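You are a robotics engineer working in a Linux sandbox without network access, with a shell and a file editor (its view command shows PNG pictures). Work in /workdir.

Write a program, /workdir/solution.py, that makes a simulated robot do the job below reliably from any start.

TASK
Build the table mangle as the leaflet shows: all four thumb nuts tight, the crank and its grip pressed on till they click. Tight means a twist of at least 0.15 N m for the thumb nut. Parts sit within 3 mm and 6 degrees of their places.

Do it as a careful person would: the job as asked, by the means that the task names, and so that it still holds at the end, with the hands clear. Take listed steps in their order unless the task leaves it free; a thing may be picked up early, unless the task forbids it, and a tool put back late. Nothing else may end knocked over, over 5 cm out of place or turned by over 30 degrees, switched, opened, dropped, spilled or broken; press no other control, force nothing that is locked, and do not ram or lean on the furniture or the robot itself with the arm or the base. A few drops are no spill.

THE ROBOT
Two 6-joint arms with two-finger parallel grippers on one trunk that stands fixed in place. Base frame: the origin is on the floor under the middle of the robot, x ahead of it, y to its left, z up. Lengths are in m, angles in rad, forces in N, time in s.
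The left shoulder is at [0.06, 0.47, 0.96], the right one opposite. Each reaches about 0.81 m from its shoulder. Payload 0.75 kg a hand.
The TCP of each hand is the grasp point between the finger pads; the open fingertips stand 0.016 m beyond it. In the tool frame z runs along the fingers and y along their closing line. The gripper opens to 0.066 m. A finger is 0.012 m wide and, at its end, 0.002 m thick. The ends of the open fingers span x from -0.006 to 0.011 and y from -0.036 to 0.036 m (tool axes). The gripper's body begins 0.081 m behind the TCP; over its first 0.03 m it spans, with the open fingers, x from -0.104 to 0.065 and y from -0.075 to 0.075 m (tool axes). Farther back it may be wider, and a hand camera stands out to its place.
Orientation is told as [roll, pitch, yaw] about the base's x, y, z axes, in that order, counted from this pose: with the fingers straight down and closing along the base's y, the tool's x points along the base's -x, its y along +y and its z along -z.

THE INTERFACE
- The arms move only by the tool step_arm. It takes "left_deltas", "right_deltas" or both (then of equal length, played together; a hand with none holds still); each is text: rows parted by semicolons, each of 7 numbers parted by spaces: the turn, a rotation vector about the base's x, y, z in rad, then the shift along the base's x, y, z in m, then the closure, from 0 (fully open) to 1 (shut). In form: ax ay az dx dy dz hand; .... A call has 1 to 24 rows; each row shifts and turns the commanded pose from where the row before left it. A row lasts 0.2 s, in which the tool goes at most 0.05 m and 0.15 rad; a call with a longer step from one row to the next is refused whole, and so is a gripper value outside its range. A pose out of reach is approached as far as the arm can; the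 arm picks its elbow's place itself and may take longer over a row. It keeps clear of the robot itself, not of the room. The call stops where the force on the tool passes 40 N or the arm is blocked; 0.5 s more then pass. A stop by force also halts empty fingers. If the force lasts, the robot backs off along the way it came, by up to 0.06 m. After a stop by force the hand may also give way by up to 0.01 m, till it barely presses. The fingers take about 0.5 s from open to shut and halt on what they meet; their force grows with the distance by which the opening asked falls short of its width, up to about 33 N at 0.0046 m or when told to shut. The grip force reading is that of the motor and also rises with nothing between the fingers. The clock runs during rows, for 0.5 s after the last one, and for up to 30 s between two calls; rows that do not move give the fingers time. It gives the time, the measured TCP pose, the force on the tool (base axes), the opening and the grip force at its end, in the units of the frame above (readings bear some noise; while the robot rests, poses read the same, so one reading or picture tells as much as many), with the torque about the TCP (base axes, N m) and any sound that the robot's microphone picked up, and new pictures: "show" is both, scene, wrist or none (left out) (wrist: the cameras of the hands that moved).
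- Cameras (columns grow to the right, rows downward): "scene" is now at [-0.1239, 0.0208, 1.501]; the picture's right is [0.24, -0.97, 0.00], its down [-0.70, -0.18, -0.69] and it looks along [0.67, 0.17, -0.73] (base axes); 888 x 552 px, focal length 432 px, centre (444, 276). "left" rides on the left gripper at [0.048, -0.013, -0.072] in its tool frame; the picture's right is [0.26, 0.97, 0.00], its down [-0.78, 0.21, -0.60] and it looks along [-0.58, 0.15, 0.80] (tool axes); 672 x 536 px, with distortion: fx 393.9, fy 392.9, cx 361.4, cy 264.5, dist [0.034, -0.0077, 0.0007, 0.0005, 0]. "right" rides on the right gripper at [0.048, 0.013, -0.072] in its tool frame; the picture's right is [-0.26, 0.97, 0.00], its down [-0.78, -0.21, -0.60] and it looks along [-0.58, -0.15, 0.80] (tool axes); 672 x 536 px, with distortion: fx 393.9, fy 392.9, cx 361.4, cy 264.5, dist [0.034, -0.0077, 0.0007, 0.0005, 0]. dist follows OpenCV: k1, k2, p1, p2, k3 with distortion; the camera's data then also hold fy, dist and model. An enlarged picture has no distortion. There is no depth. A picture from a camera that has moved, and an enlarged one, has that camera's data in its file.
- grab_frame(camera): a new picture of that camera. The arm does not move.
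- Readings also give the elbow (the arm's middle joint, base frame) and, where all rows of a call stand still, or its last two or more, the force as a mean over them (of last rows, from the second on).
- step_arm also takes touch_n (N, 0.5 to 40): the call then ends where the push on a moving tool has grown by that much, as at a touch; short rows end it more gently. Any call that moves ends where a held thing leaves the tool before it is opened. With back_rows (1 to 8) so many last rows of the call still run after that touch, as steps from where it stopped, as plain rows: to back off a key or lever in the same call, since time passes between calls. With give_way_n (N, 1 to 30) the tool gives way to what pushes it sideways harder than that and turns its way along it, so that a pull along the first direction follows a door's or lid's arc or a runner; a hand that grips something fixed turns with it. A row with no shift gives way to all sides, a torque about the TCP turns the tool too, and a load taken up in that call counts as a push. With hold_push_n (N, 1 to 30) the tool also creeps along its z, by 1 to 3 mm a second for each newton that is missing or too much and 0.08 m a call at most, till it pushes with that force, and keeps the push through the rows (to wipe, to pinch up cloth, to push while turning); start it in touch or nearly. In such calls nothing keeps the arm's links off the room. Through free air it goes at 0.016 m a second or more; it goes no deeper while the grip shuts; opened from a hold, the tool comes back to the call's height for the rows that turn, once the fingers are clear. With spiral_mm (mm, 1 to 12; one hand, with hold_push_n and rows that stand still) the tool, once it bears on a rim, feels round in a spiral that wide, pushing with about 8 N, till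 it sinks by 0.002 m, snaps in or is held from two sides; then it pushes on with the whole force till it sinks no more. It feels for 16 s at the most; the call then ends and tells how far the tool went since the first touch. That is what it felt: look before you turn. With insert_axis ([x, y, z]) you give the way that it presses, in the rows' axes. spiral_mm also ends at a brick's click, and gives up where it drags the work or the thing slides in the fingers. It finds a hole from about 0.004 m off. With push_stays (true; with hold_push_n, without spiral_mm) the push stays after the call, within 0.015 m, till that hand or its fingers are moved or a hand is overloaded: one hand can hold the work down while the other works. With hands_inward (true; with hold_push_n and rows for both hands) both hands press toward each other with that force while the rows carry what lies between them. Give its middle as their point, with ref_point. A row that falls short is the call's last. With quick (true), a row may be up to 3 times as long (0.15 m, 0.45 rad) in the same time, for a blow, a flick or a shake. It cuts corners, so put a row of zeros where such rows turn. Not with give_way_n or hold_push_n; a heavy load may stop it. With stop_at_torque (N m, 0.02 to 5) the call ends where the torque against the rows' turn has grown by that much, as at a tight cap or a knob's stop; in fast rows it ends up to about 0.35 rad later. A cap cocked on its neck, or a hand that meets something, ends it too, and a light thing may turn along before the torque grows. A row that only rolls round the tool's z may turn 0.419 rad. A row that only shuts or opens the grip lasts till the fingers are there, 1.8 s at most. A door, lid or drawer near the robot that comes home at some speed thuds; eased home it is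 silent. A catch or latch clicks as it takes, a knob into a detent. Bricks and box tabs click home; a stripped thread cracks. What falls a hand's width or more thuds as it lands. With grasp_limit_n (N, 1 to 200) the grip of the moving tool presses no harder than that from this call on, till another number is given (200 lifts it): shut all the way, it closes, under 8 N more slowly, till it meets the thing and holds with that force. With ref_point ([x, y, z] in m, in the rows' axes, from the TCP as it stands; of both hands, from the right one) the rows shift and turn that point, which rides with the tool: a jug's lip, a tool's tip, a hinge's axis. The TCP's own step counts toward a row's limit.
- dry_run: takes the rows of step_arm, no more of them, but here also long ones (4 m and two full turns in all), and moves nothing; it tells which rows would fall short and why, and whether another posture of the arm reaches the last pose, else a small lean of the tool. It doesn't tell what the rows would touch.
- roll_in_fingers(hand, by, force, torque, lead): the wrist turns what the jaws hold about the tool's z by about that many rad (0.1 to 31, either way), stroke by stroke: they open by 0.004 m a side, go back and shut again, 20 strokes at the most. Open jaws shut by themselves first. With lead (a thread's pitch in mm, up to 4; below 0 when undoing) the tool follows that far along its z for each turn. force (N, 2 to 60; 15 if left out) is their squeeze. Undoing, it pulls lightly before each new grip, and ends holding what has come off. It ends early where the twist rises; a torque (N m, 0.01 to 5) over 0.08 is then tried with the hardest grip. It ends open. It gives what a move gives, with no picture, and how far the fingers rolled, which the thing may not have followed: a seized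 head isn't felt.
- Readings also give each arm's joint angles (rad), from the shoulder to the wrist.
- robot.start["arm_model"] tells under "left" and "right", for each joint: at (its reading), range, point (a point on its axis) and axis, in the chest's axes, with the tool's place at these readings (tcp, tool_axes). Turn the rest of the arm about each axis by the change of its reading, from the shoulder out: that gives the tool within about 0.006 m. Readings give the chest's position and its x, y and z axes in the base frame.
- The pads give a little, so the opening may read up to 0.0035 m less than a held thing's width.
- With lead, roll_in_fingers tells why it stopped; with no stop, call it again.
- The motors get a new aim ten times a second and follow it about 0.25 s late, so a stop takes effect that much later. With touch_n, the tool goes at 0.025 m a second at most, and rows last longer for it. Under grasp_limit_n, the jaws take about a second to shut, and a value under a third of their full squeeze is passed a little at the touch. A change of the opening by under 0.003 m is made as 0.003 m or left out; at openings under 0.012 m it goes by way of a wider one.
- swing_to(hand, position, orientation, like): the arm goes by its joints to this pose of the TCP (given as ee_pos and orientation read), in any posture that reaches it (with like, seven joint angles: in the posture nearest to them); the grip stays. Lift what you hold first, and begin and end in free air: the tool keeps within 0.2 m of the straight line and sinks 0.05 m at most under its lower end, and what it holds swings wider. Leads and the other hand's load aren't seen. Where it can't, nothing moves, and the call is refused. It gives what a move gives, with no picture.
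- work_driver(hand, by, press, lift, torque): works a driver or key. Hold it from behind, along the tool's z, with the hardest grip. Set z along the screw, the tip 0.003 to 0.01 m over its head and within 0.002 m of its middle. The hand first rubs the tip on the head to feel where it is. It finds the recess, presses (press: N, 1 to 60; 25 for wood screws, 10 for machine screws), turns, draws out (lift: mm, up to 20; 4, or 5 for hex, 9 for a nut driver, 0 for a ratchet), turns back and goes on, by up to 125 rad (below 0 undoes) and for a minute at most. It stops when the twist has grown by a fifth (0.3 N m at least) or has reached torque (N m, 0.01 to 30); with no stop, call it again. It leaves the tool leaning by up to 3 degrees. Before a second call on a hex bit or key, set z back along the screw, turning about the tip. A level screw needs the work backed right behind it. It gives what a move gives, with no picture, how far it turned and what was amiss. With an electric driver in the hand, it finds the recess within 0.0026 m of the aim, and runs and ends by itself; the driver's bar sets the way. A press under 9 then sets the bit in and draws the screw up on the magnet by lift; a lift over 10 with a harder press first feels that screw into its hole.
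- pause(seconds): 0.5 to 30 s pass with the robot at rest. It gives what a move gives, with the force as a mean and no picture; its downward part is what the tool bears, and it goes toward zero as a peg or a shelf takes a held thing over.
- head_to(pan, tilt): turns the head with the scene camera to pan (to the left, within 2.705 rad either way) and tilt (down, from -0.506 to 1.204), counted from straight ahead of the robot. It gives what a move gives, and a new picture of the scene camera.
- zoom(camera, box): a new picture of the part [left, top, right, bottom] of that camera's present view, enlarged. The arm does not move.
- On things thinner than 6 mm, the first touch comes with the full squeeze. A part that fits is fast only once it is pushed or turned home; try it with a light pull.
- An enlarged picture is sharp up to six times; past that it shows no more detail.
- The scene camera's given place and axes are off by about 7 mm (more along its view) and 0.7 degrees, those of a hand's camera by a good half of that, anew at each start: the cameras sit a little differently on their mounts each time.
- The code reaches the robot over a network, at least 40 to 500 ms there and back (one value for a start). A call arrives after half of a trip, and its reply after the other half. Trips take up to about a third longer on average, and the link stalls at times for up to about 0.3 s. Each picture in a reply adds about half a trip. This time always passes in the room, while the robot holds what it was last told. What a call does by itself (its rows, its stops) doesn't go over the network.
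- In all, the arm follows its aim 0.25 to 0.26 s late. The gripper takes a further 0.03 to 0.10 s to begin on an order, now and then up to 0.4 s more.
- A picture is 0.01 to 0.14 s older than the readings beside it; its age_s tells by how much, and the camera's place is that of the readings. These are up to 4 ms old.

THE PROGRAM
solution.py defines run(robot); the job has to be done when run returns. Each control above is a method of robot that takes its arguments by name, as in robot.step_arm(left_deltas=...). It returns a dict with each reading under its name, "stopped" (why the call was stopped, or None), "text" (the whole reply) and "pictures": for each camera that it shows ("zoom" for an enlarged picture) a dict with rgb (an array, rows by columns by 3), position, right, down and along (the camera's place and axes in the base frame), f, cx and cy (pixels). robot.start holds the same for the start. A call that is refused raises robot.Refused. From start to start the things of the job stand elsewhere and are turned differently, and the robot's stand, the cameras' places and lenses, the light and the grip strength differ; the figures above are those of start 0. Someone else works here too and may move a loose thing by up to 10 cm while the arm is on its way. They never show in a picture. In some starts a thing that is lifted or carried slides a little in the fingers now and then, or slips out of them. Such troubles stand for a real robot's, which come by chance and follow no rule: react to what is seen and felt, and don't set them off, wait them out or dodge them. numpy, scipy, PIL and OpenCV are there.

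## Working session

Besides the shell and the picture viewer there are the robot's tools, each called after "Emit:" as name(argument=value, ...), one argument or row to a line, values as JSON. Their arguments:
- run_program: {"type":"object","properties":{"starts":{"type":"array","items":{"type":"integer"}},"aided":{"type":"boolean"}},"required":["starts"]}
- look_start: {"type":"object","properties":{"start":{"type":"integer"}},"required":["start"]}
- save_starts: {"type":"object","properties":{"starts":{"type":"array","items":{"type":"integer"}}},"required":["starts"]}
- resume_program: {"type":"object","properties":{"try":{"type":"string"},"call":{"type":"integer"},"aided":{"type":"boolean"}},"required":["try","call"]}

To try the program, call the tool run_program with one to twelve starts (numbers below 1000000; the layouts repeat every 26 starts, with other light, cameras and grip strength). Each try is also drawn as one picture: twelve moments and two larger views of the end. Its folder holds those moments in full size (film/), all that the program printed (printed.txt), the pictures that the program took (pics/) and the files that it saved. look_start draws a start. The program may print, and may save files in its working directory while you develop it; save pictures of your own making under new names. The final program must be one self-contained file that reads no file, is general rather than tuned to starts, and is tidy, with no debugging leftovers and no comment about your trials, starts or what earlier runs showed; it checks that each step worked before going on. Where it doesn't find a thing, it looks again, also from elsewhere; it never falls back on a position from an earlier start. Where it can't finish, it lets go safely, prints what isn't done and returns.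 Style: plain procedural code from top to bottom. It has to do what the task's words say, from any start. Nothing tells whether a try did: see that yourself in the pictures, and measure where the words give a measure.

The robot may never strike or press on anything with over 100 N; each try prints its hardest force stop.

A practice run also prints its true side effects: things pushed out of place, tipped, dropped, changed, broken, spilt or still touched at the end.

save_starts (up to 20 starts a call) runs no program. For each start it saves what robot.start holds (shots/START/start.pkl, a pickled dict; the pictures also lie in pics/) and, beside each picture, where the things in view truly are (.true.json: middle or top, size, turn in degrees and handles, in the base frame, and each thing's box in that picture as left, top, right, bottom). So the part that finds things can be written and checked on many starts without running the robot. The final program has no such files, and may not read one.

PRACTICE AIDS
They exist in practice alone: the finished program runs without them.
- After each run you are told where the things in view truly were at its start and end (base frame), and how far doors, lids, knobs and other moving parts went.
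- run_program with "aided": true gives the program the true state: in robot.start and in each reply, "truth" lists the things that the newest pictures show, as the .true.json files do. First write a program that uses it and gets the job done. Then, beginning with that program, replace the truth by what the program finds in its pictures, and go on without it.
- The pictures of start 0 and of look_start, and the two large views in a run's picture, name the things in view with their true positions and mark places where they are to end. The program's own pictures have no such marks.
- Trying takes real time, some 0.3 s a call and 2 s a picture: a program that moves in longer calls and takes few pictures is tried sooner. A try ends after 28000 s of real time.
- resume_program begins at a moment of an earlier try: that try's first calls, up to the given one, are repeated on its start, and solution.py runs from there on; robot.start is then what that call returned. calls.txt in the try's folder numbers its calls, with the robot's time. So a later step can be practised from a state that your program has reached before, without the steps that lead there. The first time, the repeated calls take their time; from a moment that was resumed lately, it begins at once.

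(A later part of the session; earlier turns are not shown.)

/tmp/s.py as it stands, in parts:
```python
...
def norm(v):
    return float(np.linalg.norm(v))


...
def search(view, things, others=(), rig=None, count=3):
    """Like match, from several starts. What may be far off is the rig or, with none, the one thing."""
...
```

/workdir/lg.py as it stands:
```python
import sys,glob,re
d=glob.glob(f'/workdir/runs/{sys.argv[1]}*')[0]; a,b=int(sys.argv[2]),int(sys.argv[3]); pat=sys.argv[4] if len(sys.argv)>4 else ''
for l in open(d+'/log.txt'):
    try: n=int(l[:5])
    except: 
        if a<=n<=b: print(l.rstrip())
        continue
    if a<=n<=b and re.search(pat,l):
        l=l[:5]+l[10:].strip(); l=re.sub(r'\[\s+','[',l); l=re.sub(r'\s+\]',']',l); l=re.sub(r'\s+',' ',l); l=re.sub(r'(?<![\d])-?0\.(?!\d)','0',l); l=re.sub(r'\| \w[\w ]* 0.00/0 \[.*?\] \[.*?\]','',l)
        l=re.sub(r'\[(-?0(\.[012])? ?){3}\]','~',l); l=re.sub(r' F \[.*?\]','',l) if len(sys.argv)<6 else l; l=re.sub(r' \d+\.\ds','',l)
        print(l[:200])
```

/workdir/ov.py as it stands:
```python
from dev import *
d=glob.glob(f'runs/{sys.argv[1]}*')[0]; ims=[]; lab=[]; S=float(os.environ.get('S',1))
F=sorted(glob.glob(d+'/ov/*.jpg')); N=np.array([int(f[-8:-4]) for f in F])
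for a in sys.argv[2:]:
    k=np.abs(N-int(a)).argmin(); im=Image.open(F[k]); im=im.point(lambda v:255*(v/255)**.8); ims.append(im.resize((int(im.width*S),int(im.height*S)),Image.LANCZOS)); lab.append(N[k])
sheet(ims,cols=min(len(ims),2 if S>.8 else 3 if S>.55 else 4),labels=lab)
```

Emit:
resume_program(
  try="032_start222",
  call=783,
)

```text
start 222: the program ran to its end; ended at 1752 s after 108 calls; force stops 0; side effects: none; picture: runs/034_start222/film.png
truly, at the start (base frame, m): drip pan middle [0.518, -0.025, 0.76], turned -90.0 degrees; side frame middle [0.513, 0.455, 0.829], turned -90.0 degrees; lower bearing middle [0.595, 0.476, 0.756], turned -104.0 degrees; upper bearing middle [0.32, 0.448, 0.766], turned 171.0 degrees; rubber buffer middle [0.432, 0.005, 0.759], turned -6.0 degrees; side frame middle [0.513, 0.53, 0.829], turned -90.0 degrees; lower bearing middle [0.418, 0.465, 0.761], turned 149.0 degrees; upper bearing middle [0.301, 0.555, 0.766], turned -179.0 degrees; rubber buffer middle [0.324, -0.073, 0.759], turned -37.0 degrees; drive roller middle [0.317, 0.19, 0.774], turned 0.0 degrees; top roller middle [0.387, 0.2, 0.774], turned 0.0 degrees; top bar middle [0.428, 0.38, 0.763], turned 0.0 degrees; thumb nut middle [0.413, -0.106, 0.757], turned -1.0 degrees; thumb nut middle [0.398, -0.162, 0.757], turned 165.0 degrees; thumb nut middle [0.325, -0.009, 0.757], turned -154.0 degrees; thumb nut middle [0.337, -0.182, 0.75], turned 8.0 degrees
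truly, at the end (base frame, m): drip pan middle [0.509, 0.2, 0.776], turned -90.0 degrees; side frame middle [0.509, 0.294, 0.845], turned -90.0 degrees; upper bearing middle [0.509, 0.294, 0.883], turned 90.0 degrees; side frame middle [0.508, 0.105, 0.845], turned -90.0 degrees; lower bearing middle [0.509, 0.105, 0.813], turned -90.0 degrees; upper bearing middle [0.508, 0.105, 0.883], turned -90.0 degrees; rubber buffer middle [0.508, 0.105, 0.899], turned 90.0 degrees; drive roller middle [0.509, 0.191, 0.826], turned 0.0 degrees; top roller middle [0.508, 0.199, 0.866], turned 0.0 degrees; top bar middle [0.509, 0.2, 0.922], turned -90.0 degrees; thumb nut middle [0.533, 0.294, 0.924], turned -28.0 degrees; thumb nut middle [0.398, -0.162, 0.757], turned 165.0 degrees; thumb nut middle [0.532, 0.105, 0.924], turned -167.0 degrees; thumb nut middle [0.484, 0.105, 0.924], turned 99.0 degrees; crank middle [0.487, -0.143, 0.773], turned 168.0 degrees; crank grip middle [0.374, -0.095, 0.761], turned -56.0 degrees
```

```bash
cd /workdir; python lg.py 034 783 900 "STATE|watch|wrench|slide_to|stance|rub|TEXT| C$|END" F | cut -c1-170
```

```text
 803 move r 3 by [-0.2 0.5 -6.] miss [0.8 0.1 2.2] F [-4.8, -7.8, 0.4] C
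 805 slide_to 4.0 True [0 0.1 6.3]
 806 STATE placed [0 0.1 6.3] [-0.1 tilt 0.5 F [8. 10. 4.]
 807 move r 2 by [0 0 3.] miss [-0.1 -0.7 -2.6] F [0.1, 0.0, -2.7] C
 808 STATE pulled [0 -0.4 6.6] [-0.4 tilt 0.7 F [0 0 -3.]
 809 move r 3 by [0 0 3.] miss [-0.4 0 -1.7] F [-11.5, -13.1, -4.7] C
 810 STATE pulled [-0.4 -0.1 8.] [0.2 tilt 1.5 F [-12. -13. -5.]
 811 STATE stays at 0
 814 STATE let go 0.7515560513527658 [0.2 0.1 6.2] [0.1 -0.4 0]
 817 STATE withdrawn 0.7613468048461673 [0.2 0.2 6.3] [0.2 -0.3 0.1]
 817 stance ('left', 6)
 845 watch 5.1 in tool [2.7 -0.6 16.2]
 852 watch 3.4 in tool [3.4 -0.7 16.7]
 864 watch 1.2 in tool [2.4 -0.1 15.4]
 868 watch 0.8 in tool [1.7 -0.3 16.9]
 872 watch 0.6 in tool [0.9 0.2 16.2]
 876 move l 3 by [-0.1 -0.4 0] miss [-0.1 0.4 -0.3] F [4.9, -4.3, -0.2] C
 877 move l 3 by [-0.1 -0.3 0] miss [-0.1 0.5 0] F [4.5, -4.6, 1.3] C
 878 move l 3 by [-0.1 -0.3 0] miss [-0.2 0.5 -0.1] F [-4.7, 5.9, -3.1] C
 879 move l 3 by [0 -0.3 0] miss [0.1 0.3 -0.1] F [6.6, -6.4, -0.6] C
 881 wrench 0.30
 884 move l 3 by [-0.2 -0.5 0] miss [-0.3 0.5 -0.1] F [0.7, -0.9, 0.7] C
 885 move l 3 by [-0.2 -0.4 0] miss ~ F [5.7, -4.4, -0.5] C
 886 move l 3 by [-0.2 -0.4 0] miss ~ F [14.8, -11.7, 2.8] C
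 888 wrench 0.29
 891 STATE screw True
 891 END real 488 cpu 19
```

```bash
cd /workdir && cat > w63.py <<'E'
import glob,re,sys,numpy as np,collections
S=collections.defaultdict(list)
for d in sorted(glob.glob('runs/03[12]*')):
    L=open(d+'/log.txt').read().split('\n'); step=None
    for i,l in enumerate(L):
        m=re.search(r"=== STEP \d+ \('(.*?)'",l)
        if m: step=m[1]
        if 'insert = True' in l:
            seq=[]
            for x in L[i:i+25]:
                if re.search(r'seated|fit_part =|PRESS_HOME',x): break
                m=re.search(r'look .*\| '+step[:9]+r' (\d\.\d+)/(\d+)',x) or re.search(r'inspect '+step+r' (\d\.\d+)()',x)
                if m: seq.append(m[1][1:]+('/'+m[2] if m[2] else 'h'))
            S[step].append('>'.join(seq))
for k,v in S.items(): print(k,' '.join(v))
for d in sorted(glob.glob('runs/032*')):
    L=open(d+'/log.txt').read().split('\n'); moved=0
    for l in L:
        m=re.search(r'move (\w) (\d+) by \[(.*?)\]',l)
        if m: moved+=np.linalg.norm([float(v) for v in m[3].split()])+3*int(m[2])
        m=re.search(r'look (\w) \S+ \[(.*?)\] \[(.*?)\]',l)
        if m:
            j=np.linalg.norm([float(v) for v in m[2].split()])
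            if j>2.2+moved*.03 and moved<120: print(d[9:],l[:5],'moved %.0f'%moved,re.sub(r'\s+',' ',l[10:])[:150])
            moved=0
E
python w63.py
```

```text
drip pan .57/378>.57h .69/415>.74h .68/393>.68h .68/433>.68h .66/484>.66h .68/538>.80h .72/510>.75h .76/591>.81h .50/581>.50h
frame .60/333 .63/373 .69/349 .64/249 .69/393 .65/302 .67/331 .68/372 .65/356 .69/268 .70/381 .67/277 .75/253 .69/392
lower bearing .56/97 .59/83 .77/71 .78/64 .69/76 .64/74 .67/76 .67/70 .45/22 .64/77 .78/75 .68/68 .71/65 .73/59
drive roller .73/344>.76h .76/517>.77h .74/513>.74h .76/299>.81h .76/446>.76h .79/518>.80h .77/381>.77h
top roller .82/344>.82h .84/443>.84h .82/520>.82h .83/293>.84h .81/434>.84h .85/513>.86h .83/363>.83h
upper bearing .62/125 .75/86 .70/122 .69/105 .64/126 .82/81 .70/123 .78/102 .73/101 .81/80 .86/86 .83/82 .76/116 .67/103
buffer .72/67 .74/88 .69/89 .81/89 .82/92 .82/89 .81/66 .78/81 .79/92 .81/92 .84/72 .78/88 .84/73 .78/91
top bar .63/1217>.66h .66/1258>.68h .65/1311>.68h .69/1005>.73h .67/1101>.70h .67/1294>.69h .68/1070>.70h
thumb nut .66/103 .65/102 .79/60 .68/85 .76/93 .77/98 .77/92 .71/92 .77/92 .75/100 .76/102 .73/108 .71/97 .70/92 .68/95 .76/81 .15/85>.24h .20/89>.30h .22/88>.33h .74/98 .72/95 .77/89 .78/100 .26/53>.34h .24/96>.27h .71/101 .67/99 .72/87 .29/89>.29h .71/123
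crank     
grip .29/119>.29h .46/110 .71/119 .78/201
start208  739  moved 105  look l 0.4s [-1.4 1.7 -5.3] [ 0.6 -0.3 1.7] | thumb nut 0.71/97 [-0. -0.2 0.4] [-0.2 -0.2 0. ]
start208  742  moved 55  look l 0.4s [-0.6 -3.5 3.8] [-0.3 -0.3 -0.1] | thumb nut 0.72/100 [ 0.3 0.3 -0.2] [ 0.1 -0. -0. ]
start211  659  moved 15  look l 0.7s [ 1. -1.1 -2.7] [-0.3 -0. -0.1] | held 0.61/104 [ 0. -0. -0.] [-0. 0. 0.1] | frame 0.13/2 [-0. -0. 0.] [0. 0. 0.] | top bar 0.56/228 [-0.
start211  702  moved 15  look l 0.7s [ 1.8 -1. -2.9] [-0.4 0.2 -0.1] | held 0.62/101 [-0. -0. 0.] [ 0. -0.1 0.1] | frame 0.83/3 [-0. 0. 0.] [0. 0. 0.] | top bar 0.58/201 [0. 
start211  909  moved 59  look l 0.9s [-1.7 -4.2 -1.7] [-0.3 0.3 -0.8] | thumb nut 0.66/85 [-0.3 0.3 0.5] [ 0.4 -0.3 0.1]
start211  996  moved 15  look l 1.4s [-1.1 -3.9 0.6] [1.6 2.5 0.2] | held 0.72/120 [-0. -0. 0.1] [-0. 0. 0.] | frame 0.59/190 [ 0. -0.3 -0. ] [-0.2 -0.2 0.3] | top bar 0.34/3
start222  606  moved 36  look l 0.6s [ 0.2 3.2 -2.9] [0.5 0.4 0.1] | thumb nut 0.70/84 [ 0. -0.1 0.2] [-0.2 0.1 -0. ]
start222  710  moved 103  look l 0.9s [ 1.8 -3.8 6.8] [-0.4 -0.4 -1. ] | thumb nut 0.78/100 [0.4 0. 0.5] [ 0. 0.2 -0. ]
start222 1012  moved 106  look l 0.6s [ 1.3 -0. 7.8] [ 0.1 0.1 -1.5] | thumb nut 0.71/101 [ 0.2 -0.1 0.3] [-0. 0.2 0. ]
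start231   68  moved 26  look r 0.7s [ 0.4 1.1 -4.2] [-0.1 2.9 0. ] | held 0.48/399 [ 0.2 0. -0.1] [0.1 0.8 0. ] | base 0.64/1049 [-0. -0. -0.] [ 0. -0. 0.]
start231  110  moved 0  look r 0.7s [ 1. 0.5 -3. ] [ 0.5 2.9 -0.3] | held 0.50/413 [-0.1 0.1 0.1] [0.1 0.3 0.1] | base 0.65/1064 [ 0. -0. -0.] [ 0. -0. 0.]
start231  116  moved 0  look r 0.8s [ 0.9 1.5 -3.3] [-0. 3. 0.2] | held 0.48/401 [-6. -0.3 1.8] [-0.5 -2. -0.7] | base 0.62/1089 [ 0. -0.1 -0. ] [ 0. -0. 0.]
start231  130  moved 0  look r 0.7s [ 0.4 2.1 -3.3] [-0.4 3.2 0.4] | held 0.54/400 [-0.1 -0.2 0.2] [-0.2 0.3 -0.2] | base 0.65/994 [ 0. -0. -0.] [ 0. -0. -0.]
start231  143  moved 63  look r 0.8s [ 5.8 -3.9 -3.5] [ 0.4 1.6 -0.5] | drip pan 0.50/581 [-0.7 -1.7 -0.4] [ 0.7 0. -0.3]
start231  163  moved 24  look l 0.7s [-1.8 -2.9 2. ] [ 1.5 -0.5 0.6] | held 0.80/315 [-0.1 -0. -0. ] [ 0. -0.1 0. ] | base 0.45/133 [-0. -0. 0.] [ 0. -0. -0.]
start231  454  moved 63  look l 1.0s [ 0. -4.4 0.9] [ 1.3 -0.5 0.3] | upper bea 0.76/116 [-0.7 -0.1 0.4] [ 0. -0.7 -0.2]
start231  717  moved 105  look l 0.5s [-4.1 -0.5 -6.6] [ 0.2 0.2 -0.2] | thumb nut 0.67/99 [ 0. 0.5 -0.5] [-0.1 0. -0. ]
start231 1027  moved 35  look l 1.2s [-2.9 2.2 -4.7] [ 0.7 -0.2 0.8] | thumb nut 0.71/123 [0.5 0.1 1.2] [ 0.1 -0. 0.1]
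start231 1253  moved 81  look r 1.3s [-1.8 -0.9 -4.5] [-0.8 0.6 -0.3] | grip 0.81/86 [ 0.1 0.1 -0. ] [-0. -0. -0.]
```

```bash
cd /workdir && python lg.py 032_start231 56 147 "look|slide_to|seated|rub|inspect|PICK|PUT|plan" | cut -c1-170; S=.62 python ov.py 032_start231 68 72 110 116 130 143
```

```text
 57 look r [-0.3 0 -0.1] ~ | held 0.79/411 [0.3 0 -0.5] ~ | base 0.63/892 ~ ~
 60 look r ~ ~ | held 0.78/402 ~ ~ | base 0.64/978 ~ ~
 64 look r ~ ~ | held 0.78/406 ~ ~ | base 0.66/944 ~ ~
 68 look r [0.4 1.1 -4.2] [-0.1 2.9 0] | held 0.48/399 ~ [0.1 0.8 0] | base 0.64/1049 ~ ~
 68 slide_to 13.0 True [0.6 1.4 2.7]
 72 look r [0.7 -0.2 0.6] ~ | held 0.53/400 [0.8 0.2 -0.7] [-0.1 1.3 -0.1] | base 0.63/1043 ~ ~
 73 rub [3.2 0.9 15.6]
 77 look r [-0.3 -0.4 0.9] ~ | held 0.60/396 [0.9 0.1 -1.1] [-0.3 -0.5 -0.4] | base 0.64/993 ~ ~
 77 slide_to 8.0 True [0 0 9.7]
 80 look r [-0.4 0 0.1] ~ | held 0.61/399 [0.5 0.1 -0.3] [-0.3 -0.5 -0.3] | base 0.65/986 ~ ~
 87 look r [0.2 0.3 -0.2] ~ | held 0.44/365 [-3.2 -0.6 6.8] [1.4 -5.9 -0.4] | base 0.65/991 ~ ~
 91 look r [-0.3 -0.6 -1.] [-0.5 0.3 -0.2] | held 0.48/426 [0.1 -0.2 0.4] [0.1 -1.8 -0.1] | base 0.64/1001 ~ ~
 92 rub [0.6 2. 10.4]
 96 look r [-0.7 -0.5 -0.4] ~ | held 0.44/435 [-0.5 -0.1 0] [0 -1.9 -0.1] | base 0.67/992 ~ ~
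 96 slide_to 3.0 True [-1.8 0.1 2.8]
 103 look r [-0.4 -0.4 -0.5] ~ | held 0.70/428 [5.1 0.1 -3.2] [-0.8 6.3 -0.5] | base 0.64/996 ~ ~
 110 look r [1. 0.5 -3.] [0.5 2.9 -0.3] | held 0.50/413 ~ [0.1 0.3 0.1] | base 0.65/1064 ~ ~
 116 look r [0.9 1.5 -3.3] [0 3. 0.2] | held 0.48/401 [-6. -0.3 1.8] [-0.5 -2. -0.7] | base 0.62/1089 ~ ~
 123 look r [0.7 0 -0.5] [-0.1 -0.3 -0.1] | held 0.58/406 [1.1 0.2 -0.5] [-0.4 1.3 0] | base 0.66/1096 ~ ~
 130 look r [0.4 2.1 -3.3] [-0.4 3.2 0.4] | held 0.54/400 ~ [-0.2 0.3 -0.2] | base 0.65/994 ~ ~
 137 look r [1.6 0.2 0.6] ~ | held 0.51/406 [0 0.6 -0.4] [-1.6 -2.6 -0.8] | base 0.63/1099 ~ ~
 143 look r [5.8 -3.9 -3.5] [0.4 1.6 -0.5] | drip pan 0.50/581 [-0.7 -1.7 -0.4] [0.7 0 -0.3]
 147 inspect drip pan 0.50 ~ at [1.3 -2. 25.7]
 147 seated True [1.3 -1.8 15.9] [0.8 0 -0.3] seat [-0.2 -0.2 16.2] ~
 147 plan frame [5. 330.2 0.1] ~ left cost 2.2 n1 w16 z@pick [5. 0 -9.] z@stop [5. 0 -9.] goal
 147 plan frame [4.9 254.9 0.2] ~ left cost 1.7 n1 w16 z@pick [5. 0 -9.] z@stop [5. 0 -9.] goal
 147 PICK
```

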